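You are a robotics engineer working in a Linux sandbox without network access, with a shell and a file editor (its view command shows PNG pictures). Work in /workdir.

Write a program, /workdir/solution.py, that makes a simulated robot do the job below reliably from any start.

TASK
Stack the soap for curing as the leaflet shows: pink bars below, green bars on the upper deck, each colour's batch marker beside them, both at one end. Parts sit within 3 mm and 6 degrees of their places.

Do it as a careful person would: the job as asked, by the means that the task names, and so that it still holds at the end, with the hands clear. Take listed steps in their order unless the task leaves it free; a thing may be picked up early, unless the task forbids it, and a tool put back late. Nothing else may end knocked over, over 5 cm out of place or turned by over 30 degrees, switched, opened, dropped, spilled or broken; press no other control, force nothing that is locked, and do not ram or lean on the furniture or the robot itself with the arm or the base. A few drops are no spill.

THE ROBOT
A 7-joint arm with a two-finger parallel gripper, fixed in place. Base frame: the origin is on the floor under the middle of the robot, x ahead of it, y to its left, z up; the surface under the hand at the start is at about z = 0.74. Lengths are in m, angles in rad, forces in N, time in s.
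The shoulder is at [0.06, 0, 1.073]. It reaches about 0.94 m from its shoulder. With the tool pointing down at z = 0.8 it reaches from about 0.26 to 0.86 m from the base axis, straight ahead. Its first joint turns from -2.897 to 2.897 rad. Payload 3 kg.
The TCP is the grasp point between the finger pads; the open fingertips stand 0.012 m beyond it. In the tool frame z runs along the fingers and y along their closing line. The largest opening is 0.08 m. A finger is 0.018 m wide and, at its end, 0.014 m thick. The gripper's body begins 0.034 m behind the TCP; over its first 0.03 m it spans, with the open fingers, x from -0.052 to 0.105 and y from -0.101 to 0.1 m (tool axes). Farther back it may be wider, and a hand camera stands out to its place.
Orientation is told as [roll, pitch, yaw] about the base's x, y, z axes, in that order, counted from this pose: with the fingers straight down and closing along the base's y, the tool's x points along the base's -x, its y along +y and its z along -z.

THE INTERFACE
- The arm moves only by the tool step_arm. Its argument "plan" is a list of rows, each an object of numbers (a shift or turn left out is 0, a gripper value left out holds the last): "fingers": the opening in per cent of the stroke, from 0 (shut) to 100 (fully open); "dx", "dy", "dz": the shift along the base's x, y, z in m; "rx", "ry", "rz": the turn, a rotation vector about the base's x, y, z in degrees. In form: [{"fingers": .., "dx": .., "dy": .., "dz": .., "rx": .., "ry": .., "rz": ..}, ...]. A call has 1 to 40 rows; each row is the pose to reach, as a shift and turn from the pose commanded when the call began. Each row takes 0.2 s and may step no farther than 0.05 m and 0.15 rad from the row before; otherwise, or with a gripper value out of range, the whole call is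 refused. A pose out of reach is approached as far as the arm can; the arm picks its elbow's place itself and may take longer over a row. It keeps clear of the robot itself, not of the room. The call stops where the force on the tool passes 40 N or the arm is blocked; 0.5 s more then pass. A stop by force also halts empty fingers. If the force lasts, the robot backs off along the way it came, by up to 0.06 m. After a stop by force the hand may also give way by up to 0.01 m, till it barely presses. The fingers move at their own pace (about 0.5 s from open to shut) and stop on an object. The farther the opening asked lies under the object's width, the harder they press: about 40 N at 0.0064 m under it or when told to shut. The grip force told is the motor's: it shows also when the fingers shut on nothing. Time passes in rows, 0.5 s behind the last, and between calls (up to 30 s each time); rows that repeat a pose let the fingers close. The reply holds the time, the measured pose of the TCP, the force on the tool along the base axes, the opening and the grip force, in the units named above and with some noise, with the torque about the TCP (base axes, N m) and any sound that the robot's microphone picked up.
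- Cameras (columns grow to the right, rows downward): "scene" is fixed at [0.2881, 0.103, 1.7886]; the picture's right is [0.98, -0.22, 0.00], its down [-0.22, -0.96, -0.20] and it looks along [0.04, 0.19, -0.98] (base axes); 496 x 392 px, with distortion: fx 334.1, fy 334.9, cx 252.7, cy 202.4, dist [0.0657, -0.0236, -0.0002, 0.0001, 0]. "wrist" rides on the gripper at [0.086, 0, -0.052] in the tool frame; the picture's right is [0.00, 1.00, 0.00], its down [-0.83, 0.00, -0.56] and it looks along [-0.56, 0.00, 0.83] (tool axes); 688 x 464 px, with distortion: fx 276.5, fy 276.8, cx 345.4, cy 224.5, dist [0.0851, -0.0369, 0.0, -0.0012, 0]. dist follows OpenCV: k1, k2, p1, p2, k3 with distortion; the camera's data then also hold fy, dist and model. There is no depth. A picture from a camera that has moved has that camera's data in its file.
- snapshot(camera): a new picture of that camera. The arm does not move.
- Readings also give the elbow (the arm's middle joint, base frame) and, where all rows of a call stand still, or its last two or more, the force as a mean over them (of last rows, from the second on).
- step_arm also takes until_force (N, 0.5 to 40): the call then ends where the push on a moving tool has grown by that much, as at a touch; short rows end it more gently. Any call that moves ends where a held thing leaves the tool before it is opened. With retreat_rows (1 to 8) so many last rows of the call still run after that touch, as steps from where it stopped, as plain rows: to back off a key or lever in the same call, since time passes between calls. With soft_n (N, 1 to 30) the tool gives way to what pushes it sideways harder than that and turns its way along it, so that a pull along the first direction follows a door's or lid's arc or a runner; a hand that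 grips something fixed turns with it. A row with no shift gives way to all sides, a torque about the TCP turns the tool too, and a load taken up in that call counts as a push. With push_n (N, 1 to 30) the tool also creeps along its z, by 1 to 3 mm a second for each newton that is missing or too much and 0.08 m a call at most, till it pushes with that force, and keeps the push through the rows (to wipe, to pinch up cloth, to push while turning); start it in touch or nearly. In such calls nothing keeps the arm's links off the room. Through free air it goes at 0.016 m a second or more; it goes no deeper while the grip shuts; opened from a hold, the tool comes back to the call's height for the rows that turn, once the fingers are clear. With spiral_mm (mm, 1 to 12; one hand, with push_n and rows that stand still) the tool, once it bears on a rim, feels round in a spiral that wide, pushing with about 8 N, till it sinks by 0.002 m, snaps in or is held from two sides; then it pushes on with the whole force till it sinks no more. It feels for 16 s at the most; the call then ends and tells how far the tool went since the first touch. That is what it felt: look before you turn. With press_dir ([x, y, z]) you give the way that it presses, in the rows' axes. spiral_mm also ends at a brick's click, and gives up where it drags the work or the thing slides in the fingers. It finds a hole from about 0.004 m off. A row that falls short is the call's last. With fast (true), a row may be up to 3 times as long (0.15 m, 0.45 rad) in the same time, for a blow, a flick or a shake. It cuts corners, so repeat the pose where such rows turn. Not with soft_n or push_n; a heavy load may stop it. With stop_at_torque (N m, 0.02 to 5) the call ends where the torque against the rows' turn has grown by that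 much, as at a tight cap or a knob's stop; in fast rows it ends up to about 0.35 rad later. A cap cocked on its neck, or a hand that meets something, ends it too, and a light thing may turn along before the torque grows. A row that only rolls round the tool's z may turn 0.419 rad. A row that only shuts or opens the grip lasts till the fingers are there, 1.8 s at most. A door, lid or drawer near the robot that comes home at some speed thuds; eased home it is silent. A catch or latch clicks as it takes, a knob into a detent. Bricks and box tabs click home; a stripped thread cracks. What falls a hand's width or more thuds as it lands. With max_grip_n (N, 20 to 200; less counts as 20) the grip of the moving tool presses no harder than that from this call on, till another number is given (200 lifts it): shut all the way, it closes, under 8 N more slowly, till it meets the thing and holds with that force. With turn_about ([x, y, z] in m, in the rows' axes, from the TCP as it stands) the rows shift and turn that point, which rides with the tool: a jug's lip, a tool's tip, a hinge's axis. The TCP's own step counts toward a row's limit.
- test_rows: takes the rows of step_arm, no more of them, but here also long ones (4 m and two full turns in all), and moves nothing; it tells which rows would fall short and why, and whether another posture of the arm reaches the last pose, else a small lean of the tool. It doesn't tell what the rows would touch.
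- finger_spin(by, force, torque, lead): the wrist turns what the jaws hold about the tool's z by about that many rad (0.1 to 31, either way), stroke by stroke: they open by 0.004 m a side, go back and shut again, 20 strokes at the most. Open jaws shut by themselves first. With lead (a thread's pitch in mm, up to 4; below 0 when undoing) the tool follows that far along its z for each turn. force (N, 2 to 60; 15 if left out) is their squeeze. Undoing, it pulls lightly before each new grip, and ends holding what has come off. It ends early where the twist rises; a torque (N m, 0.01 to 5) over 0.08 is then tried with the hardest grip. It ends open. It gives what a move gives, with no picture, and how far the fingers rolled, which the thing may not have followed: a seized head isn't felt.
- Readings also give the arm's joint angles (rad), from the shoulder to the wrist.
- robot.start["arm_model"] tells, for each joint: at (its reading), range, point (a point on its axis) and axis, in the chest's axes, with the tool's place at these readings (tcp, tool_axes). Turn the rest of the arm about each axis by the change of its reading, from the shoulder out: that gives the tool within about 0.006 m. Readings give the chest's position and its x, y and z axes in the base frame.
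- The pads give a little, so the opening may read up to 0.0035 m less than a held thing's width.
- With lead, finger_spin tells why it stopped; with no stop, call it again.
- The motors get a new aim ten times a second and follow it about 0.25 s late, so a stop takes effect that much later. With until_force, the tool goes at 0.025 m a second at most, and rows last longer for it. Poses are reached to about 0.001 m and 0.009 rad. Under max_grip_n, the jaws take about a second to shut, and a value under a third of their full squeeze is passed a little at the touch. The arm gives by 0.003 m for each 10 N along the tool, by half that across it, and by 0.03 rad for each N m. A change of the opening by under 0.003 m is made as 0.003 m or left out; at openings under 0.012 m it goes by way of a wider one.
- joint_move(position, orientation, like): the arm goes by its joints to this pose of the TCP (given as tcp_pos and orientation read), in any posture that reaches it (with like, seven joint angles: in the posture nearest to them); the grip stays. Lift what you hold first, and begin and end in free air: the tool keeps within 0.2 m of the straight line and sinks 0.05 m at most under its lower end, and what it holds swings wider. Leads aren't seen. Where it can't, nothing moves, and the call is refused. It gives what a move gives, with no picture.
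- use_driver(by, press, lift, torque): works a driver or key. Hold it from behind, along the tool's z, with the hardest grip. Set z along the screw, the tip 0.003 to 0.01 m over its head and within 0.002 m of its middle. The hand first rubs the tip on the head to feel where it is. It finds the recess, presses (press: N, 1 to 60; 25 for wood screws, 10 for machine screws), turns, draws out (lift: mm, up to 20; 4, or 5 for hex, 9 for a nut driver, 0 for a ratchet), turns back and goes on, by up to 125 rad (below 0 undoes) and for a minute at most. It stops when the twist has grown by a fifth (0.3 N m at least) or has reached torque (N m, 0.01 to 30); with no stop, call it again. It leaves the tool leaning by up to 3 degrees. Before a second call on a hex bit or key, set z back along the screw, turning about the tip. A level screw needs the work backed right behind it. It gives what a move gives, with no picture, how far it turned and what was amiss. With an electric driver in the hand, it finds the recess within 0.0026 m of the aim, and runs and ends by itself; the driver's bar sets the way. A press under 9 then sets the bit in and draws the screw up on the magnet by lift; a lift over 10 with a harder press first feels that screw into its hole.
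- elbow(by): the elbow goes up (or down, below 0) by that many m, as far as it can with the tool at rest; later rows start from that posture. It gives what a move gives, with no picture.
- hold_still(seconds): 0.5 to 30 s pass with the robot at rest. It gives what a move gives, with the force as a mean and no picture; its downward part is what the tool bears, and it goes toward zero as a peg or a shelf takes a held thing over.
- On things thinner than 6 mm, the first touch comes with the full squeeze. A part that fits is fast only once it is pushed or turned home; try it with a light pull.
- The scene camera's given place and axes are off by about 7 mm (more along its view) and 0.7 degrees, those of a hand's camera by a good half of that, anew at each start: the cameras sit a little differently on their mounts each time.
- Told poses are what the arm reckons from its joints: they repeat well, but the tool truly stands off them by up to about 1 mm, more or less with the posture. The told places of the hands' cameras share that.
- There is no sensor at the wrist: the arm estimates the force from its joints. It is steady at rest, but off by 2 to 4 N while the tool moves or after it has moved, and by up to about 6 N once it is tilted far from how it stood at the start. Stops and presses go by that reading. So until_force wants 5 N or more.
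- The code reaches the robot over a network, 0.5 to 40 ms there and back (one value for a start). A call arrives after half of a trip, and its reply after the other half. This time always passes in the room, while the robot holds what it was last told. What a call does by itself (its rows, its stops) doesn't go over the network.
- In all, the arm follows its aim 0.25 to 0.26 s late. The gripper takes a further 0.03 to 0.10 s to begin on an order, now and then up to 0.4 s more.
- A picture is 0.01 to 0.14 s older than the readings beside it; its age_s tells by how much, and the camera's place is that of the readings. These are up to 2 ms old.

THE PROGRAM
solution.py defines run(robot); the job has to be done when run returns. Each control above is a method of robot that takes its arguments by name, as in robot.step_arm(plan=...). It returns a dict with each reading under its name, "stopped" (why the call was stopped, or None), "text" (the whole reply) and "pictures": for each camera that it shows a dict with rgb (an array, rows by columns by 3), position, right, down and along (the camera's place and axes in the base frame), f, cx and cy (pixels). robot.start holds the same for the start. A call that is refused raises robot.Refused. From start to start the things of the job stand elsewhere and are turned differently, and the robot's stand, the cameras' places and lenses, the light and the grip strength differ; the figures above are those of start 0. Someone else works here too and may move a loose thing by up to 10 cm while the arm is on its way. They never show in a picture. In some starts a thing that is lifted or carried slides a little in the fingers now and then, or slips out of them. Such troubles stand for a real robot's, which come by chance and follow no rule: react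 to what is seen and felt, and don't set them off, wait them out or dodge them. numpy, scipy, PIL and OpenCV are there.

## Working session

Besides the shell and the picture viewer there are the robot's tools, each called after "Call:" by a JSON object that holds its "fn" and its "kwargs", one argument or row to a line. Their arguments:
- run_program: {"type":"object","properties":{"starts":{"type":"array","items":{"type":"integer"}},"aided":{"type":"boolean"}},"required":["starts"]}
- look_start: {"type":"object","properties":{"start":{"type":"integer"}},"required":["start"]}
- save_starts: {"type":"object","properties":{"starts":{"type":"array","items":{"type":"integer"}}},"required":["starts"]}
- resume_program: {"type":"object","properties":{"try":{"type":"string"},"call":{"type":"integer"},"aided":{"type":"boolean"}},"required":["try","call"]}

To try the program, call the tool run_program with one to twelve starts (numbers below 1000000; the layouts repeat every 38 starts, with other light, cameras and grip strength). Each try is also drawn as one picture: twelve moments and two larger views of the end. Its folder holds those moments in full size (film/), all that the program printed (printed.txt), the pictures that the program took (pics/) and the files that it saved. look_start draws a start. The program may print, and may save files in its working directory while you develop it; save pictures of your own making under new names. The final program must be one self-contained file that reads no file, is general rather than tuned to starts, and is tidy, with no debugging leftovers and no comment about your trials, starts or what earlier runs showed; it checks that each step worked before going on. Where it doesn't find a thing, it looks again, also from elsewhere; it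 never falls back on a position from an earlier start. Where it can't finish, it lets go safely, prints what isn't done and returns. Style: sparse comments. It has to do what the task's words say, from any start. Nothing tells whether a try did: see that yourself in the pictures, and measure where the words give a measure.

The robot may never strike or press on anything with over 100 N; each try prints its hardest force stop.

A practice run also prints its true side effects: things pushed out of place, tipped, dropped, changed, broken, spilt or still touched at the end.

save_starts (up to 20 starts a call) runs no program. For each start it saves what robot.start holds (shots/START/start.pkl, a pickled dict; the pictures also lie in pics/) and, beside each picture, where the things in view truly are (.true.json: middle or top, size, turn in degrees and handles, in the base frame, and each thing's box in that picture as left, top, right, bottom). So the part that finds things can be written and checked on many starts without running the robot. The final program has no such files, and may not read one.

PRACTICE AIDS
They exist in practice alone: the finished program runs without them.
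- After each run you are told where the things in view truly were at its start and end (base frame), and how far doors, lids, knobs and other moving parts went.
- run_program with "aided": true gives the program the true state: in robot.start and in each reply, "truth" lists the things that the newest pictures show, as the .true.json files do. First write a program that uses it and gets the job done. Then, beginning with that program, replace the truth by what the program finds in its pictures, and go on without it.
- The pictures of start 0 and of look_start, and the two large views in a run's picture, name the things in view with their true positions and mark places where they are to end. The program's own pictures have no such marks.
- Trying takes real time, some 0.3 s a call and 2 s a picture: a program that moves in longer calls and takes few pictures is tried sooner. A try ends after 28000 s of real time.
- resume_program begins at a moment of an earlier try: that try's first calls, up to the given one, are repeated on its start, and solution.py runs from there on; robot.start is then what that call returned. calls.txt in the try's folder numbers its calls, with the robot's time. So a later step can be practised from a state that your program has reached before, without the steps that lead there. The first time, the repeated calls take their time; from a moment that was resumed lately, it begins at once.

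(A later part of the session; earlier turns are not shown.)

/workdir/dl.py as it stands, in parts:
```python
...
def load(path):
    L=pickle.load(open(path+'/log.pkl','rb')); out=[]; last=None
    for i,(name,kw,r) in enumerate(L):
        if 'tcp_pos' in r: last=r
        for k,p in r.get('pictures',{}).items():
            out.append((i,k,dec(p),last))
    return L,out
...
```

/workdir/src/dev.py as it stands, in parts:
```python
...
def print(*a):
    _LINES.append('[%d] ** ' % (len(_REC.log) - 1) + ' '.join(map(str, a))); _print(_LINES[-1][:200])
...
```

Call:
{"fn": "run_program", "kwargs": {
  "starts": [444,445,446,447,448,449,450,451,452,453]
}}

```text
start 444: the program ran to its end; ended at 454 s after 280 calls; force stops 0; side effects: none; picture: runs/062_start444/film.png
truly, at the start (base frame, m): rack base middle [0.574, -0.151, 0.754], turned -86.0 degrees; upper deck middle [0.371, -0.147, 0.749], turned -92.0 degrees; rack post middle [0.599, 0.082, 0.804], turned 0.0 degrees; rack post middle [0.599, 0.13, 0.804], turned 0.0 degrees; rack post middle [0.599, -0.372, 0.804], turned 0.0 degrees; rack post middle [0.599, -0.42, 0.804], turned 0.0 degrees; pink soap bar middle [0.33, 0.067, 0.773], turned -1.0 degrees; pink soap bar middle [0.34, 0.208, 0.773], turned -161.0 degrees; pink soap bar middle [0.372, -0.418, 0.773], turned 13.0 degrees; pink soap bar middle [0.484, 0.141, 0.773], turned -3.0 degrees; pink soap bar middle [0.499, -0.375, 0.773], turned -175.0 degrees; pink soap bar middle [0.489, -0.495, 0.773], turned -5.0 degrees; pink batch marker middle [0.734, 0.15, 0.765], turned 59.0 degrees; green soap bar middle [0.351, 0.129, 0.773], turned -20.0 degrees; green soap bar middle [0.392, -0.357, 0.773], turned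 -2.0 degrees; green soap bar middle [0.329, -0.496, 0.773], turned -7.0 degrees
truly, at the end (base frame, m): rack base middle [0.574, -0.151, 0.754], turned -86.0 degrees; upper deck middle [0.574, -0.152, 0.872], turned -86.0 degrees; rack post middle [0.602, 0.008, 0.815], turned -29.0 degrees; rack post middle [0.522, 0.002, 0.815], turned 4.0 degrees; rack post middle [0.545, -0.31, 0.815], turned 1.0 degrees; pink soap bar middle [0.572, -0.128, 0.793], turned 4.0 degrees; pink soap bar middle [0.574, -0.176, 0.793], turned -176.0 degrees; pink soap bar middle [0.581, -0.268, 0.793], turned 4.0 degrees; pink soap bar middle [0.565, -0.037, 0.793], turned 4.0 degrees; pink soap bar middle [0.569, -0.083, 0.793], turned -175.0 degrees; pink soap bar middle [0.578, -0.22, 0.793], turned 4.0 degrees; green soap bar middle [0.572, -0.129, 0.906], turned 4.0 degrees; green soap bar middle [0.576, -0.176, 0.906], turned 4.0 degrees; green soap bar middle [0.578, -0.22, 0.906], turned 4.0 degrees; green soap bar middle [0.565, -0.037, 0.906], turned 4.0 degrees; green soap bar middle [0.569, -0.083, 0.906], turned 6.0 degrees
The stack is complete.

start 445: the program ran to its end; ended at 535 s after 314 calls; force stops 0; side effects: none; picture: runs/062_start445/film.png
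truly, at the start (base frame, m): rack base middle [0.516, 0.462, 0.754], turned -44.0 degrees; upper deck middle [0.38, 0.313, 0.749], turned -45.0 degrees; rack post middle [0.401, 0.658, 0.804], turned 45.0 degrees; rack post middle [0.367, 0.692, 0.804], turned 45.0 degrees; rack post middle [0.722, 0.337, 0.804], turned 45.0 degrees; rack post middle [0.756, 0.303, 0.804], turned 45.0 degrees; pink soap bar middle [0.234, 0.471, 0.773], turned 52.0 degrees; pink soap bar middle [0.129, 0.56, 0.773], turned -149.0 degrees; pink soap bar middle [0.572, 0.124, 0.773], turned 43.0 degrees; pink soap bar middle [0.31, 0.627, 0.773], turned 40.0 degrees; pink soap bar middle [0.631, 0.252, 0.773], turned 53.0 degrees; pink soap bar middle [0.763, 0.204, 0.773], turned 33.0 degrees; pink batch marker middle [0.316, 0.751, 0.765], turned 178.0 degrees; green soap bar middle [0.168, 0.512, 0.773], turned 43.0 degrees; green soap bar middle [0.539, 0.159, 0.773], turned 43.0 degrees; green soap bar middle [0.617, 0.071, 0.773], turned -106.0 degrees
truly, at the end (base frame, m): rack base middle [0.516, 0.462, 0.754], turned -44.0 degrees; upper deck middle [0.516, 0.462, 0.872], turned -44.0 degrees; rack post middle [0.431, 0.6, 0.815], turned 4.0 degrees; rack post middle [0.375, 0.543, 0.815], turned 34.0 degrees; rack post middle [0.6, 0.322, 0.815], turned 63.0 degrees; pink soap bar middle [0.534, 0.446, 0.793], turned 46.0 degrees; pink soap bar middle [0.467, 0.509, 0.793], turned -134.0 degrees; pink soap bar middle [0.434, 0.542, 0.793], turned 46.0 degrees; pink soap bar middle [0.499, 0.477, 0.793], turned 46.0 degrees; pink soap bar middle [0.566, 0.414, 0.793], turned 45.0 degrees; pink soap bar middle [0.599, 0.38, 0.793], turned 46.0 degrees; green soap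 bar middle [0.533, 0.445, 0.906], turned 44.0 degrees; green soap bar middle [0.598, 0.379, 0.906], turned 45.0 degrees; green soap bar middle [0.565, 0.412, 0.906], turned -135.0 degrees; green soap bar middle [0.499, 0.478, 0.906], turned 46.0 degrees; green soap bar middle [0.467, 0.51, 0.906], turned -132.0 degrees
Setback: the green marker has turned in the fingers.
The stack is complete.

start 446: the program ran to its end; ended at 324 s after 181 calls; force stops 0; side effects: cs rose5 on the floor; picture: runs/062_start446/film.png
truly, at the start (base frame, m): rack base middle [0.436, 0.461, 0.754], turned -48.0 degrees; upper deck middle [0.335, 0.335, 0.749], turned -50.0 degrees; rack post middle [0.33, 0.658, 0.804], turned 45.0 degrees; rack post middle [0.296, 0.692, 0.804], turned 45.0 degrees; rack post middle [0.651, 0.337, 0.804], turned 45.0 degrees; rack post middle [0.685, 0.303, 0.804], turned 45.0 degrees; pink soap bar middle [0.167, 0.495, 0.773], turned 48.0 degrees; pink soap bar middle [0.071, 0.563, 0.773], turned 41.0 degrees; pink soap bar middle [0.52, 0.12, 0.773], turned 45.0 degrees; pink soap bar middle [0.229, 0.616, 0.773], turned 42.0 degrees; pink soap bar middle [0.58, 0.264, 0.773], turned 45.0 degrees; pink soap bar middle [0.635, 0.174, 0.773], turned 40.0 degrees; pink batch marker middle [0.359, 0.797, 0.765], turned -159.0 degrees; green soap bar middle [0.135, 0.534, 0.773], turned 43.0 degrees; green soap bar middle [0.474, 0.16, 0.773], turned 50.0 degrees; green soap bar middle [0.573, 0.086, 0.773], turned 42.0 degrees
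truly, at the end (base frame, m): rack base middle [0.436, 0.461, 0.754], turned -48.0 degrees; upper deck middle [0.335, 0.335, 0.749], turned -50.0 degrees; rack post middle [0.33, 0.658, 0.804], turned 45.0 degrees; rack post middle [0.296, 0.692, 0.804], turned 45.0 degrees; rack post middle [0.651, 0.337, 0.804], turned 45.0 degrees; rack post middle [0.685, 0.303, 0.804], turned 45.0 degrees; pink soap bar middle [0.167, 0.495, 0.773], turned 48.0 degrees; pink soap bar middle [0.511, 0.377, 0.793], turned 42.0 degrees; pink soap bar middle [0.45, 0.444, 0.793], turned 42.0 degrees; pink soap bar middle [0.229, 0.616, 0.773], turned 42.0 degrees; pink soap bar middle [0.389, 0.513, 0.793], turned 42.0 degrees; pink batch marker middle [0.359, 0.797, 0.765], turned -159.0 degrees; green soap bar middle [0.135, 0.534, 0.773], turned 43.0 degrees; green soap bar middle [0.474, 0.16, 0.773], turned 50.0 degrees; green soap bar middle [0.573, 0.086, 0.773], turned 42.0 degrees; green soap bar middle [0.255, 0.571, 0.773], turned 43.0 degrees
Setback: the pink bar slipped out.
Setback: the pink bar slipped out.
Stopped: can't find the pink bar. Not done: 1 x pink marker, 3 x pink bar, 4 x post, 1 x deck, 1 x green marker, 6 x green bar.

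start 447: the program ran to its end; ended at 262 s after 141 calls; force stops 0; side effects: none; picture: runs/062_start447/film.png
truly, at the start (base frame, m): rack base middle [0.725, -0.106, 0.754], turned -87.0 degrees; upper deck middle [0.576, -0.108, 0.749], turned -88.0 degrees; rack post middle [0.799, 0.132, 0.804], turned 0.0 degrees; rack post middle [0.799, 0.18, 0.804], turned 0.0 degrees; rack post middle [0.799, -0.322, 0.804], turned 0.0 degrees; rack post middle [0.799, -0.37, 0.804], turned 0.0 degrees; pink soap bar middle [0.567, 0.119, 0.773], turned 9.0 degrees; pink soap bar middle [0.521, 0.238, 0.773], turned -161.0 degrees; pink soap bar middle [0.531, -0.368, 0.773], turned -1.0 degrees; pink soap bar middle [0.704, 0.181, 0.773], turned -15.0 degrees; pink soap bar middle [0.7, -0.316, 0.773], turned 0.0 degrees; pink soap bar middle [0.711, -0.442, 0.773], turned -21.0 degrees; pink batch marker middle [0.908, 0.247, 0.765], turned 52.0 degrees; green soap bar middle [0.561, 0.173, 0.773], turned -3.0 degrees; green soap bar middle [0.548, -0.321, 0.773], turned -4.0 degrees; green soap bar middle [0.576, -0.439, 0.773], turned 14.0 degrees
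truly, at the end (base frame, m): rack base middle [0.725, -0.106, 0.754], turned -87.0 degrees; upper deck middle [0.576, -0.108, 0.749], turned -88.0 degrees; rack post middle [0.799, 0.132, 0.804], turned 0.0 degrees; rack post middle [0.799, 0.18, 0.804], turned 0.0 degrees; rack post middle [0.799, -0.322, 0.804], turned 0.0 degrees; rack post middle [0.799, -0.37, 0.804], turned 0.0 degrees; pink soap bar middle [0.567, 0.119, 0.773], turned 9.0 degrees; pink soap bar middle [0.531, -0.368, 0.773], turned -1.0 degrees; pink soap bar middle [0.704, 0.181, 0.773], turned -15.0 degrees; pink soap bar middle [0.7, -0.316, 0.773], turned 0.0 degrees; pink soap bar middle [0.711, -0.442, 0.773], turned -21.0 degrees; pink batch marker middle [0.717, 0.05, 0.78], turned -177.0 degrees; green soap bar middle [0.561, 0.173, 0.773], turned -3.0 degrees; green soap bar middle [0.548, -0.321, 0.773], turned -4.0 degrees; green soap bar middle [0.576, -0.439, 0.773], turned 14.0 degrees; green soap bar middle [0.684, 0.123, 0.773], turned -2.0 degrees
Setback: the arm doesn't get there: no free way.
Stopped: can't find the green marker. Not done: 1 x pink marker, 6 x pink bar, 4 x post, 1 x deck, 1 x green marker, 6 x green bar.

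start 448: the program ran to its end; ended at 529 s after 319 calls; force stops 0; side effects: none; picture: runs/062_start448/film.png
truly, at the start (base frame, m): rack base middle [0.401, 0.48, 0.754], turned -41.0 degrees; upper deck middle [0.293, 0.374, 0.749], turned -43.0 degrees; rack post middle [0.295, 0.694, 0.804], turned 45.0 degrees; rack post middle [0.261, 0.728, 0.804], turned 45.0 degrees; rack post middle [0.616, 0.373, 0.804], turned 45.0 degrees; rack post middle [0.65, 0.339, 0.804], turned 45.0 degrees; pink soap bar middle [0.123, 0.505, 0.773], turned 31.0 degrees; pink soap bar middle [0.032, 0.581, 0.773], turned 32.0 degrees; pink soap bar middle [0.401, 0.146, 0.773], turned 129.0 degrees; pink soap bar middle [0.171, 0.651, 0.773], turned -134.0 degrees; pink soap bar middle [0.551, 0.313, 0.773], turned 48.0 degrees; pink soap bar middle [0.626, 0.209, 0.773], turned 47.0 degrees; pink batch marker middle [0.316, 0.76, 0.765], turned -48.0 degrees; green soap bar middle [0.096, 0.565, 0.773], turned 50.0 degrees; green soap bar middle [0.459, 0.236, 0.773], turned 53.0 degrees; green soap bar middle [0.525, 0.146, 0.773], turned -10.0 degrees
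truly, at the end (base frame, m): rack base middle [0.401, 0.48, 0.754], turned -41.0 degrees; upper deck middle [0.401, 0.48, 0.872], turned -41.0 degrees; rack post middle [0.308, 0.612, 0.815], turned 49.0 degrees; rack post middle [0.256, 0.552, 0.815], turned 31.0 degrees; rack post middle [0.494, 0.346, 0.815], turned 63.0 degrees; pink soap bar middle [0.349, 0.525, 0.793], turned 50.0 degrees; pink soap bar middle [0.314, 0.555, 0.793], turned 49.0 degrees; pink soap bar middle [0.419, 0.464, 0.793], turned -131.0 degrees; pink soap bar middle [0.383, 0.495, 0.793], turned -131.0 degrees; pink soap bar middle [0.489, 0.404, 0.793], turned 49.0 degrees; pink soap bar middle [0.453, 0.435, 0.793], turned 49.0 degrees; green soap bar middle [0.349, 0.523, 0.906], turned 49.0 degrees; green soap bar middle [0.489, 0.404, 0.906], turned 50.0 degrees; green soap bar middle [0.452, 0.435, 0.906], turned 50.0 degrees; green soap bar middle [0.313, 0.555, 0.906], turned -131.0 degrees; green soap bar middle [0.381, 0.495, 0.906], turned 49.0 degrees
The stack is complete.

start 449: the program ran to its end; ended at 476 s after 295 calls; force stops 0; side effects: none; picture: runs/062_start449/film.png
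truly, at the start (base frame, m): rack base middle [0.461, 0.452, 0.754], turned -50.0 degrees; upper deck middle [0.324, 0.311, 0.749], turned -45.0 degrees; rack post middle [0.33, 0.658, 0.804], turned 45.0 degrees; rack post middle [0.296, 0.692, 0.804], turned 45.0 degrees; rack post middle [0.651, 0.337, 0.804], turned 45.0 degrees; rack post middle [0.685, 0.303, 0.804], turned 45.0 degrees; pink soap bar middle [0.174, 0.489, 0.773], turned 53.0 degrees; pink soap bar middle [0.08, 0.563, 0.773], turned -147.0 degrees; pink soap bar middle [0.53, 0.143, 0.773], turned 56.0 degrees; pink soap bar middle [0.208, 0.602, 0.773], turned 39.0 degrees; pink soap bar middle [0.569, 0.267, 0.773], turned 44.0 degrees; pink soap bar middle [0.656, 0.154, 0.773], turned 45.0 degrees; pink batch marker middle [0.226, 0.716, 0.765], turned 69.0 degrees; green soap bar middle [0.12, 0.53, 0.773], turned 45.0 degrees; green soap bar middle [0.478, 0.179, 0.773], turned 45.0 degrees; green soap bar middle [0.564, 0.079, 0.773], turned 50.0 degrees
truly, at the end (base frame, m): rack base middle [0.461, 0.452, 0.754], turned -50.0 degrees; upper deck middle [0.461, 0.452, 0.872], turned -50.0 degrees; rack post middle [0.389, 0.597, 0.815], turned 23.0 degrees; rack post middle [0.328, 0.545, 0.815], turned 30.0 degrees; rack post middle [0.532, 0.306, 0.815], turned 59.0 degrees; pink soap bar middle [0.476, 0.433, 0.793], turned 41.0 degrees; pink soap bar middle [0.446, 0.469, 0.793], turned -139.0 degrees; pink soap bar middle [0.417, 0.503, 0.793], turned 39.0 degrees; pink soap bar middle [0.505, 0.399, 0.793], turned 41.0 degrees; pink soap bar middle [0.386, 0.539, 0.793], turned 41.0 degrees; pink soap bar middle [0.536, 0.362, 0.793], turned 40.0 degrees; green soap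 bar middle [0.417, 0.503, 0.906], turned 41.0 degrees; green soap bar middle [0.477, 0.433, 0.906], turned 40.0 degrees; green soap bar middle [0.505, 0.399, 0.906], turned 40.0 degrees; green soap bar middle [0.387, 0.54, 0.906], turned 40.0 degrees; green soap bar middle [0.446, 0.47, 0.906], turned 41.0 degrees
The stack is complete.

start 450: the program ran to its end; ended at 620 s after 362 calls; force stops 0; side effects: none; picture: runs/062_start450/film.png
truly, at the start (base frame, m): rack base middle [0.421, 0.448, 0.754], turned -46.0 degrees; upper deck middle [0.33, 0.321, 0.749], turned -45.0 degrees; rack post middle [0.33, 0.658, 0.804], turned 45.0 degrees; rack post middle [0.296, 0.692, 0.804], turned 45.0 degrees; rack post middle [0.651, 0.337, 0.804], turned 45.0 degrees; rack post middle [0.685, 0.303, 0.804], turned 45.0 degrees; pink soap bar middle [0.171, 0.456, 0.773], turned -142.0 degrees; pink soap bar middle [0.092, 0.591, 0.773], turned 167.0 degrees; pink soap bar middle [0.49, 0.105, 0.773], turned 50.0 degrees; pink soap bar middle [0.198, 0.632, 0.773], turned 42.0 degrees; pink soap bar middle [0.542, 0.283, 0.773], turned 46.0 degrees; pink soap bar middle [0.644, 0.178, 0.773], turned 46.0 degrees; pink batch marker middle [0.353, 0.785, 0.765], turned -88.0 degrees; green soap bar middle [0.135, 0.504, 0.773], turned 50.0 degrees; green soap bar middle [0.527, 0.184, 0.773], turned 141.0 degrees; green soap bar middle [0.566, 0.076, 0.773], turned 56.0 degrees
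truly, at the end (base frame, m): rack base middle [0.421, 0.448, 0.754], turned -46.0 degrees; upper deck middle [0.421, 0.448, 0.872], turned -46.0 degrees; rack post middle [0.341, 0.588, 0.815], turned 34.0 degrees; rack post middle [0.283, 0.532, 0.815], turned 50.0 degrees; rack post middle [0.502, 0.307, 0.815], turned 64.0 degrees; pink soap bar middle [0.469, 0.398, 0.793], turned -136.0 degrees; pink soap bar middle [0.375, 0.497, 0.793], turned 45.0 degrees; pink soap bar middle [0.438, 0.431, 0.793], turned 45.0 degrees; pink soap bar middle [0.341, 0.531, 0.793], turned 45.0 degrees; pink soap bar middle [0.502, 0.364, 0.793], turned 44.0 degrees; pink soap bar middle [0.405, 0.464, 0.793], turned 45.0 degrees; green soap bar middle [0.438, 0.432, 0.906], turned 42.0 degrees; green soap bar middle [0.503, 0.365, 0.906], turned -136.0 degrees; green soap bar middle [0.469, 0.399, 0.906], turned 44.0 degrees; green soap bar middle [0.406, 0.465, 0.906], turned 44.0 degrees; green soap bar middle [0.375, 0.496, 0.906], turned 44.0 degrees
Setback: the green bar slipped out.
The stack is complete.

start 451: the program ran to its end; ended at 577 s after 340 calls; force stops 0; side effects: none; picture: runs/062_start451/film.png
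truly, at the start (base frame, m): rack base middle [0.431, 0.425, 0.754], turned -52.0 degrees; upper deck middle [0.313, 0.313, 0.749], turned -49.0 degrees; rack post middle [0.33, 0.658, 0.804], turned 45.0 degrees; rack post middle [0.296, 0.692, 0.804], turned 45.0 degrees; rack post middle [0.651, 0.337, 0.804], turned 45.0 degrees; rack post middle [0.685, 0.303, 0.804], turned 45.0 degrees; pink soap bar middle [0.156, 0.449, 0.773], turned 45.0 degrees; pink soap bar middle [0.071, 0.554, 0.773], turned 20.0 degrees; pink soap bar middle [0.503, 0.119, 0.773], turned 45.0 degrees; pink soap bar middle [0.215, 0.615, 0.773], turned 46.0 degrees; pink soap bar middle [0.567, 0.249, 0.773], turned 45.0 degrees; pink soap bar middle [0.646, 0.201, 0.773], turned 43.0 degrees; pink batch marker middle [0.317, 0.791, 0.765], turned -169.0 degrees; green soap bar middle [0.131, 0.522, 0.773], turned 46.0 degrees; green soap bar middle [0.465, 0.163, 0.773], turned 56.0 degrees; green soap bar middle [0.563, 0.111, 0.773], turned 44.0 degrees
truly, at the end (base frame, m): rack base middle [0.431, 0.425, 0.754], turned -52.0 degrees; upper deck middle [0.431, 0.426, 0.872], turned -52.0 degrees; rack post middle [0.367, 0.574, 0.815], turned 20.0 degrees; rack post middle [0.304, 0.525, 0.815], turned 26.0 degrees; rack post middle [0.495, 0.276, 0.815], turned 47.0 degrees; pink soap bar middle [0.501, 0.333, 0.793], turned 38.0 degrees; pink soap bar middle [0.446, 0.406, 0.793], turned 37.0 degrees; pink soap bar middle [0.473, 0.369, 0.793], turned 37.0 degrees; pink soap bar middle [0.39, 0.479, 0.793], turned 37.0 degrees; pink soap bar middle [0.418, 0.443, 0.793], turned 37.0 degrees; pink soap bar middle [0.361, 0.515, 0.793], turned 38.0 degrees; pink batch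 marker middle [0.527, 0.301, 0.78], turned -142.0 degrees; green soap bar middle [0.417, 0.444, 0.906], turned 38.0 degrees; green soap bar middle [0.502, 0.334, 0.906], turned 38.0 degrees; green soap bar middle [0.445, 0.406, 0.906], turned 38.0 degrees; green soap bar middle [0.361, 0.517, 0.906], turned 37.0 degrees
Setback: the deck slipped out.
The stack is complete.

start 452: the program ran to its end; ended at 636 s after 374 calls; force stops 0; side effects: none; picture: runs/062_start452/film.png
truly, at the start (base frame, m): rack base middle [0.537, -0.037, 0.754], turned -94.0 degrees; upper deck middle [0.381, -0.04, 0.749], turned -94.0 degrees; rack post middle [0.599, 0.182, 0.804], turned 0.0 degrees; rack post middle [0.599, 0.23, 0.804], turned 0.0 degrees; rack post middle [0.599, -0.272, 0.804], turned 0.0 degrees; rack post middle [0.599, -0.32, 0.804], turned 0.0 degrees; pink soap bar middle [0.326, 0.172, 0.773], turned 2.0 degrees; pink soap bar middle [0.341, 0.308, 0.773], turned -169.0 degrees; pink soap bar middle [0.351, -0.306, 0.773], turned -176.0 degrees; pink soap bar middle [0.487, 0.229, 0.773], turned -2.0 degrees; pink soap bar middle [0.507, -0.267, 0.773], turned -14.0 degrees; pink soap bar middle [0.482, -0.401, 0.773], turned 6.0 degrees; pink batch marker middle [0.605, 0.314, 0.765], turned 136.0 degrees; green soap bar middle [0.341, 0.251, 0.773], turned 3.0 degrees; green soap bar middle [0.396, -0.256, 0.773], turned -4.0 degrees; green soap bar middle [0.356, -0.389, 0.773], turned -100.0 degrees
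truly, at the end (base frame, m): rack base middle [0.537, -0.037, 0.754], turned -94.0 degrees; upper deck middle [0.537, -0.037, 0.872], turned -94.0 degrees; rack post middle [0.589, 0.117, 0.815], turned -38.0 degrees; rack post middle [0.508, 0.122, 0.815], turned -11.0 degrees; rack post middle [0.486, -0.191, 0.815], turned -10.0 degrees; pink soap bar middle [0.536, -0.061, 0.793], turned -4.0 degrees; pink soap bar middle [0.539, -0.014, 0.793], turned 176.0 degrees; pink soap bar middle [0.542, 0.031, 0.793], turned 176.0 degrees; pink soap bar middle [0.546, 0.078, 0.793], turned -4.0 degrees; pink soap bar middle [0.528, -0.153, 0.793], turned -4.0 degrees; pink soap bar middle [0.532, -0.106, 0.793], turned -4.0 degrees; pink batch marker middle [0.527, -0.194, 0.78], turned -4.0 degrees; green soap bar middle [0.543, 0.031, 0.906], turned -2.0 degrees; green soap bar middle [0.539, -0.014, 0.906], turned -5.0 degrees; green soap bar middle [0.532, -0.106, 0.906], turned -4.0 degrees; green soap bar middle [0.545, 0.078, 0.906], turned -4.0 degrees
Setback: the green bar slipped out.
The stack is complete.

start 453: the program ran to its end; ended at 579 s after 326 calls; force stops 0; side effects: none; picture: runs/062_start453/film.png
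truly, at the start (base frame, m): rack base middle [0.573, 0.052, 0.754], turned -91.0 degrees; upper deck middle [0.404, 0.063, 0.749], turned -96.0 degrees; rack post middle [0.649, 0.282, 0.804], turned 0.0 degrees; rack post middle [0.649, 0.33, 0.804], turned 0.0 degrees; rack post middle [0.649, -0.172, 0.804], turned 0.0 degrees; rack post middle [0.649, -0.22, 0.804], turned 0.0 degrees; pink soap bar middle [0.395, 0.272, 0.773], turned -6.0 degrees; pink soap bar middle [0.405, 0.403, 0.773], turned 163.0 degrees; pink soap bar middle [0.418, -0.21, 0.773], turned 1.0 degrees; pink soap bar middle [0.544, 0.337, 0.773], turned 0.0 degrees; pink soap bar middle [0.541, -0.158, 0.773], turned -4.0 degrees; pink soap bar middle [0.535, -0.295, 0.773], turned -150.0 degrees; pink batch marker middle [0.617, 0.429, 0.748], turned 44.0 degrees; green soap bar middle [0.39, 0.344, 0.773], turned 1.0 degrees; green soap bar middle [0.397, -0.158, 0.773], turned 13.0 degrees; green soap bar middle [0.378, -0.266, 0.773], turned 1.0 degrees
truly, at the end (base frame, m): rack base middle [0.573, 0.052, 0.754], turned -91.0 degrees; upper deck middle [0.572, 0.052, 0.872], turned -91.0 degrees; rack post middle [0.615, 0.208, 0.815], turned -10.0 degrees; rack post middle [0.535, 0.209, 0.815], turned 8.0 degrees; rack post middle [0.529, -0.105, 0.815], turned 27.0 degrees; pink soap bar middle [0.572, 0.028, 0.793], turned -1.0 degrees; pink soap bar middle [0.574, 0.075, 0.793], turned 179.0 degrees; pink soap bar middle [0.572, -0.016, 0.793], turned -1.0 degrees; pink soap bar middle [0.574, 0.168, 0.793], turned -1.0 degrees; pink soap bar middle [0.57, -0.064, 0.793], turned -1.0 degrees; pink soap bar middle [0.574, 0.12, 0.793], turned 180.0 degrees; green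 soap bar middle [0.572, 0.074, 0.906], turned -1.0 degrees; green soap bar middle [0.572, 0.027, 0.906], turned -1.0 degrees; green soap bar middle [0.571, -0.018, 0.906], turned -1.0 degrees; green soap bar middle [0.574, 0.166, 0.906], turned -1.0 degrees; green soap bar middle [0.57, -0.065, 0.906], turned -1.0 degrees
The stack is complete.
```

View /workdir/runs/062_start447/film.png

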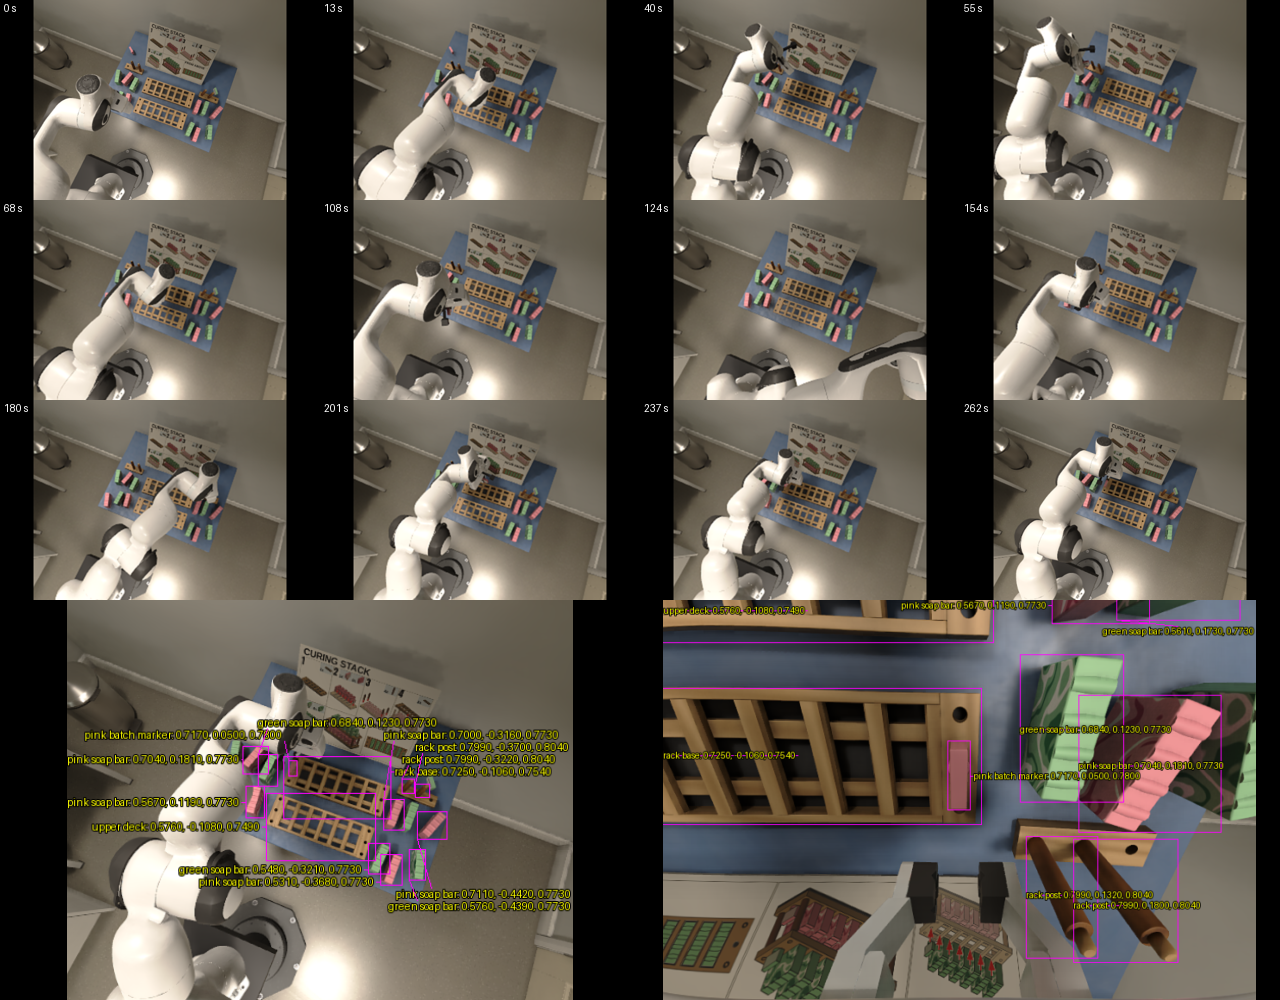

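```bash
cd /workdir && ls runs/062_start447/pics | tr '\n' ' '; sed -n 100,233p src/b_detect.py; ls runs | grep -E "start(29|67|105|143|181|219|257|295|333|371|409)$"; ls shots | tr '\n' ' '
```

```text
000_scene.json 000_scene.png 000_wrist.json 000_wrist.png 003_wrist.json 003_wrist.png 006_wrist.json 006_wrist.png 008_wrist.json 008_wrist.png 010_wrist.json 010_wrist.png 013_wrist.json 013_wrist.png 017_wrist.json 017_wrist.png 019_wrist.json 019_wrist.png 022_wrist.json 022_wrist.png 024_wrist.json 024_wrist.png 028_wrist.json 028_wrist.png 037_wrist.json 037_wrist.png 040_wrist.json 040_wrist.png 042_wrist.json 042_wrist.png 045_wrist.json 045_wrist.png 049_wrist.json 049_wrist.png 051_wrist.json 051_wrist.png 054_wrist.json 054_wrist.png 056_wrist.json 056_wrist.png 059_wrist.json 059_wrist.png 061_wrist.json 061_wrist.png 063_wrist.json 063_wrist.png 066_wrist.json 066_wrist.png 069_wrist.json 069_wrist.png 072_wrist.json 072_wrist.png 074_wrist.json 074_wrist.png 076_wrist.json 076_wrist.png 079_wrist.json 079_wrist.png 082_wrist.json 082_wrist.png 086_wrist.json 086_wrist.png 090_wrist.json 090_wrist.png 092_wrist.json 092_wrist.png 094_wrist.json 094_wrist.png 096_wrist.json 096_wrist.png 100_wrist.json 100_wrist.png 102_wrist.json 102_wrist.png 104_wrist.json 104_wrist.png 106_wrist.json 106_wrist.png 109_wrist.json 109_wrist.png 111_wrist.json 111_wrist.png 116_wrist.json 116_wrist.png 120_wrist.json 120_wrist.png 124_wrist.json 124_wrist.png 130_wrist.json 130_wrist.png 134_wrist.json 134_wrist.png 141_wrist.json 141_wrist.png 146_wrist.json 146_wrist.png 151_wrist.json 151_wrist.png 155_wrist.json 155_wrist.png 161_wrist.json 161_wrist.png             if thing.colour in (probe.colour, "white") or (thing.colour, probe.colour) == ("brown", "wood"):
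                view.paint(alike, corners, 1)
            elif corners[:, 2].max() > TABLE + 0.04:
                view.paint(tall, corners, 1)
    own = ramp(view.like[probe.colour], 0.3, 0.8) * (1 - alike)
    like = view.likeness(probe, np.indices(own.shape)[::-1].transpose(1, 2, 0))
    # Gaps, labels and glare within a patch of the colour belong to it.
    closed = cv2.morphologyEx(own, cv2.MORPH_CLOSE, cv2.getStructuringElement(cv2.MORPH_ELLIPSE, (41, 41)))
    own = closed if len(probe.shape.holes) else np.maximum(own, closed * (like > 0.5) * (1 - alike))
    other = ramp(like, 0.5, 0.1) * (1 - alike) * (1 - tall)
    return (own - other * (1 - own)).astype(np.float32)


def fit_block(half, point, eyes, rays, depths, weights):
    """The pose near a point of a block that meets as many rays of positive weight, and as few others, as can be."""
    rng, count = np.random.default_rng(0), 900
    R, t = Rotation.random(count, rng).as_matrix(), point + rng.normal(0, 0.3 * norm(half), (count, 3))
    for scale in 0.72 ** np.arange(12):
        t[:, 2] = np.maximum(t[:, 2], TABLE + abs(R[:, 2]) @ half)
        start = ((eyes @ R) - (t[:, None] @ R)).astype(np.float32)
        rate = 1 / ((rays @ R).astype(np.float32) + 1e-9)
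        middle, span = -start * rate, half.astype(np.float32) * abs(rate)
        score = ((middle - span).max(-1) < np.minimum((middle + span).min(-1), depths)) @ weights
        best = np.argsort(-score)[:int(6 + 50 * scale)]
        parents = np.resize(best, count if scale > 0.3 else count // 2)
        noise = scale * rng.normal(0, 1, (len(parents), 6)) * (np.arange(len(parents)) >= len(best))[:, None]
        R, t = R[parents] @ Rotation.from_rotvec(0.3 * noise[:, 3:]).as_matrix(), t[parents] + 0.008 * noise[:, :3]
    T = shift(*t[0])
    T[:3, :3] = R[0]
    return T


def tumbled(views, probe, known, table):
    """Possible poses of a thing that lies askew or on top of others."""
    maps = [unexplained(view, probe, known) for view in views]
    grid = np.vstack([level_grid(table.T[:2, 3], 0.5, TABLE + z, 0.007) for z in np.arange(0.008, 0.22, 0.01)])
    votes = sum(sample(cv2.blur(image, (5, 5)), view.project(grid)) for view, image in zip(views, maps))
    votes *= table.holds(grid, -0.02)
    block = np.c_[probe.shape.low, probe.shape.high] if len(probe.shape.holes) else probe.shape.boxes[0]
    half = (block[:, 1] - block[:, 0]) / 2
    for _ in range(4):
        point = grid[np.unravel_index(votes.argmax(), votes.shape)]
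        near = norm(grid - point) < norm(half)
        if votes.max() < 1.2:
            break
        point = np.average(grid[near], 0, ramp(votes[near], 0.6 * votes.max(), votes.max()))
        votes[near] = 0
        eyes, rays, weights = [], [], []
        for view, image in zip(views, maps):
            disc = level_grid((0, 0), 1, 0, 0.1).reshape(-1, 3)
            uv = view.project(point + (1.2 * norm(half) + 0.015) * disc[norm(disc) < 1] @ view.T[:3, :3].T)
            weight = sample(image, uv)
            if (weight > 0.5).sum() > 2:
                rays.append(view.rays(uv[weight != 0]))
                weights.append(weight[weight != 0])
                eyes.append(np.tile(view.eye, (len(rays[-1]), 1)))
        if len(rays) < 2:
            continue
        depths = np.concatenate([np.min([t.entry(eye[0], r) for t in known], 0) for eye, r in zip(eyes, rays)])
        T = fit_block(half, point, np.vstack(eyes), np.vstack(rays), depths + 0.002, np.concatenate(weights))
        for flip in range(0, 360, 90 if probe.kind == "marker" else 180):
            thing = probe.at(T @ turn(x=flip * DEG) @ shift(*-block.mean(1)))
            fit(thing, views, known, LOOSE, (0.008, 0.004))
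            along = np.eye(6)[half.argmax()] * (0.003 + 0.03 * half.max())
            refit(thing, views, known, LOOSE, [k * along for k in (0, -1, 1)], thing.T @ shift(*thing.shape.centre))
            if thing.kind == "post":
                thing.T = thing.T @ turn(z=np.arctan2(thing.T[2, 1], thing.T[2, 0]) + np.pi)
            yield thing


def can_rest(thing, known):
    """Whether a thing touches another or stands firmly on the table."""
    cloud = thing.cloud
    feet = cloud[cloud[:, 2] < TABLE + 0.004, :2].astype(np.float32)
    return (any(t.distance(cloud).min() < 0.004 for t in known)
            or len(feet) > 2 and cv2.pointPolygonTest(cv2.convexHull(feet), tuple(thing.centre[:2]), True) > -0.003)


def sure(thing, support):
    return support > (0.67 if len(thing.shape.holes) else 0.5)


def search(views, wanted, known, table, attempts=range(4)):
    """Looks for more things, given as (kind, colour). Returns each one found, with whether it was plain to see.

    The attempts go from standing things (0) to lying ones (1) and to any pose (from 2 on).
    """
    wanted, found = list(wanted), {}
    for attempt in attempts:
        taken = known + list(found)
        offers = sorted((offer for kind, colour in set(wanted) for rest in RESTS[kind][:None if attempt else 1]
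                         for offer in candidates(views, kind, colour, rest, table, taken, wanted.count((kind, colour)) + 2)),
                        key=lambda offer: -offer[0])
        likely, rated = [], []
        for score, thing in offers:
            if score > 0.5 and not any(thing.overlaps(t) for t in taken + likely):
                likely.append(thing)
        if attempt > 1:
            offers += [(0, thing) for sort in set(wanted) for thing in tumbled(views, Thing(*sort, None), taken, table)
                       if can_rest(thing, taken + [t for t in likely if not t.overlaps(thing)])]
        for score, thing in offers:
            if not any(thing.overlaps(t) for t in taken):
                others = taken + [t for t in likely if t is not thing and not t.overlaps(thing)]
                support = fit(thing, views, others, ON_TABLE)
                if attempt and score and support > 0.25:
                    support = refit(thing, views, others, ON_TABLE, 2 * NUDGES)
                fill, seen = filling(thing, views, others)
                if attempt:
                    log("offer", thing, at=1000 * thing.centre, z=thing.T[2, :3], score=score, sup=support, fill=fill, seen=seen)
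                passable = attempt > 1 and support > (0.3 if thing.kind == "bar" else 0.4)
                if (sure(thing, support) or passable) and fill > 0.45 and seen > 0.6:
                    rated.append((support * fill + 0.04 * bool(score), thing))
        for _, thing in sorted(rated, key=lambda r: -r[0]):
            if thing.sort in wanted and not any(thing.overlaps(t) for t in known + list(found)):
                wanted.remove(thing.sort)
                found[thing] = attempt == 0
        if not wanted:
            break
    return found


def stray_area(view, things, spot):
    """How much pink or green that belongs to no known thing shows round a spot."""
    well_exposed = (view.smooth.max(-1) > 50) & (np.median(view.smooth, -1) < 245)
    stray = view.free * well_exposed * (np.maximum(view.like["pink"], view.like["green"]) > 0.7)
    for thing in things:
        if thing.colour in ("pink", "green", "white"):
            for solid in thing.shape.solids:
                view.paint(stray, apply(thing.T, solid.swollen), 0)
    v, u = np.nonzero(cv2.erode(stray, np.ones((5, 5))))
    if not len(u):
        return 0.0
    points = view.on_level(np.c_[u, v], max(spot[2], TABLE + 0.03))
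    return ((norm(points - view.eye) / view.f[0]) ** 2)[norm(points - spot) < 0.2].sum()
032_start29
038_start67
043_start409
0 1 10 11 12 13 14 15 16 17 18 19 190 191 192 193 194 195 196 197 198 199 2 200 201 202 203 204 205 206 207 208 209 228 229 230 231 232 233 234 235 236 237 238 239 240 241 242 243 244 245 246 247 266 267 268 269 270 271 272 273 274 275 276 277 278 279 280 281 282 283 284 285 3 304 305 306 307 308 309 310 311 312 313 314 315 316 317 318 319 320 321 322 323 342 343 344 345 346 347 348 349 350 351 352 353 354 355 356 357 358 359 360 361 4 5 6 7 8 9 
```

```bash
cd /workdir && python - <<'EOF'
import json,glob,numpy as np,cv2
fs=sorted(glob.glob('runs/062_start447/pics/*_wrist.json'))
for f in fs:
    d=json.load(open(f)); print(f[-14:-11],np.round(d['position'],2),np.round(d['along'],2),np.round(d['down'],1),end=' | ' if fs.index(f)%2==0 else '\n')
ims=[cv2.putText(cv2.resize(cv2.imread(f[:-4]+'png'),(258,174)),f[-14:-11],(3,14),0,0.5,(0,255,255),1) for f in fs[1:]]
ims+=[0*ims[0]]*(-len(ims)%7)
cv2.imwrite('v/m447.png',np.vstack([np.hstack(ims[i:i+7]) for i in range(0,len(ims),7)]))
EOF
echo; grep -n "marker" runs/043_start409/log.txt | head -12 | cut -c1-170; tail -75 runs/062_start447/calls.txt | tr '\n' ';'; sed -n '/def route/,/^$/p' src/d_plan.py
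```

```text
000 [0.4  0.09 1.12] [ 0.56 -0.   -0.83] [0.8 0.  0.6] | 003 [ 0.55 -0.07  1.24] [ 0.38 -0.05 -0.92] [ 0.9 -0.1  0.4]
006 [0.44 0.04 1.08] [ 0.37  0.03 -0.93] [0.9 0.1 0.4] | 008 [0.5  0.24 1.08] [ 0.37 -0.11 -0.92] [ 0.9 -0.3  0.4]
010 [0.67 0.19 1.08] [ 0.37  0.03 -0.93] [0.9 0.1 0.4] | 013 [0.62 0.01 1.01] [ 0.13 -0.36 -0.92] [ 0.3 -0.9  0.4]
017 [ 0.64 -0.24  1.01] [ 0.01  0.38 -0.93] [0.  0.9 0.4] | 019 [ 0.62 -0.42  1.08] [ 0.56  0.04 -0.83] [0.8 0.1 0.6]
022 [ 0.55 -0.48  1.08] [ 0.35  0.15 -0.92] [0.8 0.4 0.4] | 024 [ 0.46 -0.3   1.08] [ 0.38  0.02 -0.93] [0.9 0.1 0.4]
028 [0.9  0.32 0.91] [ 0.12 -0.42 -0.9 ] [-0.7 -0.7  0.2] | 037 [0.45 0.05 1.08] [ 0.38  0.02 -0.92] [0.9 0.  0.4]
040 [0.52 0.24 1.08] [ 0.36 -0.11 -0.92] [ 0.9 -0.3  0.4] | 042 [0.68 0.19 1.08] [ 0.38  0.02 -0.93] [0.9 0.  0.4]
045 [0.63 0.02 1.02] [ 0.12 -0.36 -0.93] [ 0.3 -0.9  0.4] | 049 [ 0.64 -0.25  1.02] [ 0.02  0.38 -0.93] [0.  0.9 0.4]
051 [ 0.62 -0.41  1.08] [ 0.57  0.03 -0.82] [0.8 0.  0.6] | 054 [ 0.55 -0.47  1.08] [ 0.35  0.15 -0.93] [0.9 0.4 0.4]
056 [ 0.46 -0.29  1.08] [ 0.38  0.02 -0.92] [0.9 0.  0.4] | 059 [ 0.43 -0.03  1.18] [ 0.34  0.18 -0.92] [0.8 0.4 0.4]
061 [0.47 0.18 1.18] [ 0.38  0.05 -0.93] [0.9 0.1 0.4] | 063 [0.66 0.11 1.18] [ 0.34  0.17 -0.93] [0.8 0.4 0.4]
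066 [0.54 0.04 1.18] [ 0.26 -0.28 -0.92] [ 0.6 -0.7  0.4] | 069 [ 0.72 -0.3   1.18] [-0.14  0.35 -0.93] [-0.4  0.9  0.4]
072 [ 0.44 -0.62  1.18] [ 0.64  0.34 -0.69] [0.6 0.3 0.7] | 074 [ 0.56 -0.55  1.18] [ 0.26  0.28 -0.93] [0.6 0.7 0.4]
076 [ 0.44 -0.37  1.18] [ 0.34  0.18 -0.92] [0.8 0.4 0.4] | 079 [ 0.74 -0.23  0.96] [ 0.39 -0.61 -0.69] [ 0.4 -0.6  0.7]
082 [ 0.58 -0.56  0.96] [ 0.72  0.45 -0.52] [0.4 0.3 0.9] | 086 [ 0.87 -0.44  1.02] [-0.09  0.15 -0.98] [-0.5  0.8  0.2]
090 [0.45 0.11 1.1 ] [ 0.35 -0.14 -0.93] [ 0.9 -0.3  0.4] | 092 [0.54 0.3  1.1 ] [ 0.29 -0.26 -0.92] [ 0.7 -0.6  0.4]
094 [0.68 0.25 1.1 ] [ 0.35 -0.14 -0.93] [ 0.9 -0.4  0.4] | 096 [0.68 0.06 1.1 ] [-0.04 -0.38 -0.92] [-0.1 -0.9  0.4]
100 [ 0.58 -0.26  1.1 ] [ 0.17  0.33 -0.93] [0.4 0.8 0.4] | 102 [ 0.62 -0.31  1.1 ] [ 0.53 -0.21 -0.82] [ 0.8 -0.3  0.6]
104 [ 0.53 -0.41  1.1 ] [ 0.38 -0.01 -0.92] [ 0.9 -0.   0.4] | 106 [ 0.47 -0.23  1.1 ] [ 0.36 -0.15 -0.92] [ 0.9 -0.3  0.4]
109 [ 0.74 -0.23  0.96] [ 0.4  -0.6  -0.69] [ 0.4 -0.6  0.7] | 111 [ 0.59 -0.57  0.96] [ 0.71  0.47 -0.52] [0.4 0.3 0.9]
116 [ 0.87 -0.43  1.02] [-0.1   0.14 -0.98] [-0.5  0.8  0.2] | 120 [0.66 0.05 0.92] [ 0.25  0.01 -0.97] [1.  0.1 0.2]
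124 [0.67 0.05 0.89] [ 0.25  0.01 -0.97] [1.  0.1 0.2] | 130 [0.66 0.05 0.89] [ 0.24  0.01 -0.97] [1.  0.  0.2]
134 [0.65 0.05 0.88] [ 0.38  0.02 -0.93] [0.9 0.  0.4] | 141 [0.67 0.05 0.88] [ 0.25  0.01 -0.97] [1.  0.1 0.2]
146 [0.65 0.04 0.87] [ 0.42  0.03 -0.91] [0.9 0.  0.4] | 151 [0.67 0.05 0.88] [ 0.25  0.01 -0.97] [1.  0.  0.2]
155 [0.65 0.05 0.87] [ 0.43  0.02 -0.9 ] [0.9 0.  0.4] | 161 [0.66 0.05 0.88] [ 0.39  0.02 -0.92] [0.9 0.1 0.4]

3:[22] offer green marker at=(847.0 -395.3 765.5) z=(0.0 0.0 1.0) score=0.86 sup=0.80 fill=0.82 seen=3.89
4:[22] offer green marker at=(848.1 -398.0 762.0) z=(0.0 1.0 0.0) score=0.79 sup=0.43 fill=0.76 seen=4.03
5:[22] offer green marker at=(689.6 106.3 765.5) z=(0.0 0.0 -1.0) score=0.78 sup=0.19 fill=0.73 seen=5.67
6:[22] offer green marker at=(669.2 106.8 765.5) z=(0.0 0.0 -1.0) score=0.76 sup=0.14 fill=0.69 seen=5.11
7:[22] offer green marker at=(580.7 -417.2 765.5) z=(0.0 0.0 -1.0) score=0.72 sup=0.14 fill=0.56 seen=2.73
8:[22] offer green marker at=(652.1 108.1 762.0) z=(0.0 1.0 0.0) score=0.69 sup=0.13 fill=0.82 seen=4.45
9:[22] offer green marker at=(824.4 -404.8 762.0) z=(0.0 1.0 0.0) score=0.68 sup=0.31 fill=0.64 seen=3.62
10:[22] offer green marker at=(692.3 103.7 765.5) z=(0.0 0.0 1.0) score=0.60 sup=0.25 fill=0.80 seen=5.66
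11:[22] offer green marker at=(947.5 129.5 765.5) z=(0.0 0.0 1.0) score=0.59 sup=0.11 fill=0.63 seen=2.11
12:[22] offer green marker at=(868.9 -405.8 748.3) z=(-1.0 0.0 -0.1) score=0.50 sup=0.11 fill=0.08 seen=0.90
13:[22] offer green marker at=(853.6 -388.8 748.3) z=(-1.0 0.0 -0.1) score=0.46 sup=0.20 fill=0.64 seen=3.79
14:[30] offer green marker at=(847.5 -395.6 765.5) z=(0.0 0.0 1.0) score=0.91 sup=0.72 fill=0.92 seen=2.33
67 139.5 s snapshot;68 144.3 s step_arm;69 145.0 s step_arm;70 145.0 s snapshot;71 154.5 s step_arm;72 155.6 s step_arm;73 155.6 s snapshot;74 157.6 s step_arm;75 157.6 s snapshot;76 159.2 s step_arm;77 159.2 s snapshot;78 162.2 s step_arm;79 162.2 s snapshot;80 166.8 s step_arm;81 167.9 s step_arm;82 167.9 s snapshot;83 171.6 s step_arm;84 171.6 s snapshot;85 173.6 s step_arm;86 173.6 s snapshot;87 175.2 s step_arm;88 175.2 s snapshot;89 179.9 s step_arm;90 179.9 s snapshot;91 183.7 s step_arm;92 183.7 s snapshot;93 184.9 s elbow;94 189.7 s step_arm;95 190.4 s step_arm;96 190.4 s snapshot;97 200.6 s step_arm;98 204.1 s step_arm;99 204.1 s snapshot;100 206.5 s step_arm;101 209.0 s step_arm;102 210.7 s step_arm;103 210.7 s snapshot;104 212.5 s step_arm;105 213.4 s step_arm;106 215.7 s step_arm;107 217.5 s step_arm;108 217.5 s snapshot;109 219.2 s step_arm;110 220.3 s step_arm;111 222.3 s step_arm;112 222.3 s snapshot;113 224.0 s step_arm;114 225.1 s step_arm;115 227.7 s step_arm;116 229.6 s step_arm;117 231.5 s step_arm;118 231.5 s snapshot;119 233.3 s step_arm;120 234.4 s step_arm;121 236.6 s step_arm;122 236.6 s snapshot;123 238.4 s step_arm;124 239.5 s step_arm;125 242.0 s step_arm;126 243.8 s step_arm;127 243.8 s snapshot;128 245.5 s step_arm;129 246.6 s step_arm;130 248.8 s step_arm;131 248.8 s snapshot;132 250.5 s step_arm;133 251.7 s step_arm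;134 254.0 s step_arm;135 255.9 s step_arm;136 255.9 s snapshot;137 257.7 s step_arm;138 258.6 s step_arm;139 260.5 s step_arm;140 261.4 s step_arm;141 262.3 s step_arm;    def route(self, A, B, opening, load=None):
        """Rows from A up, across and down to B, for the hand and a load (its shape and its pose in the hand), or None."""
        boxes, between = hand_boxes(opening), self.kinematics.between
```

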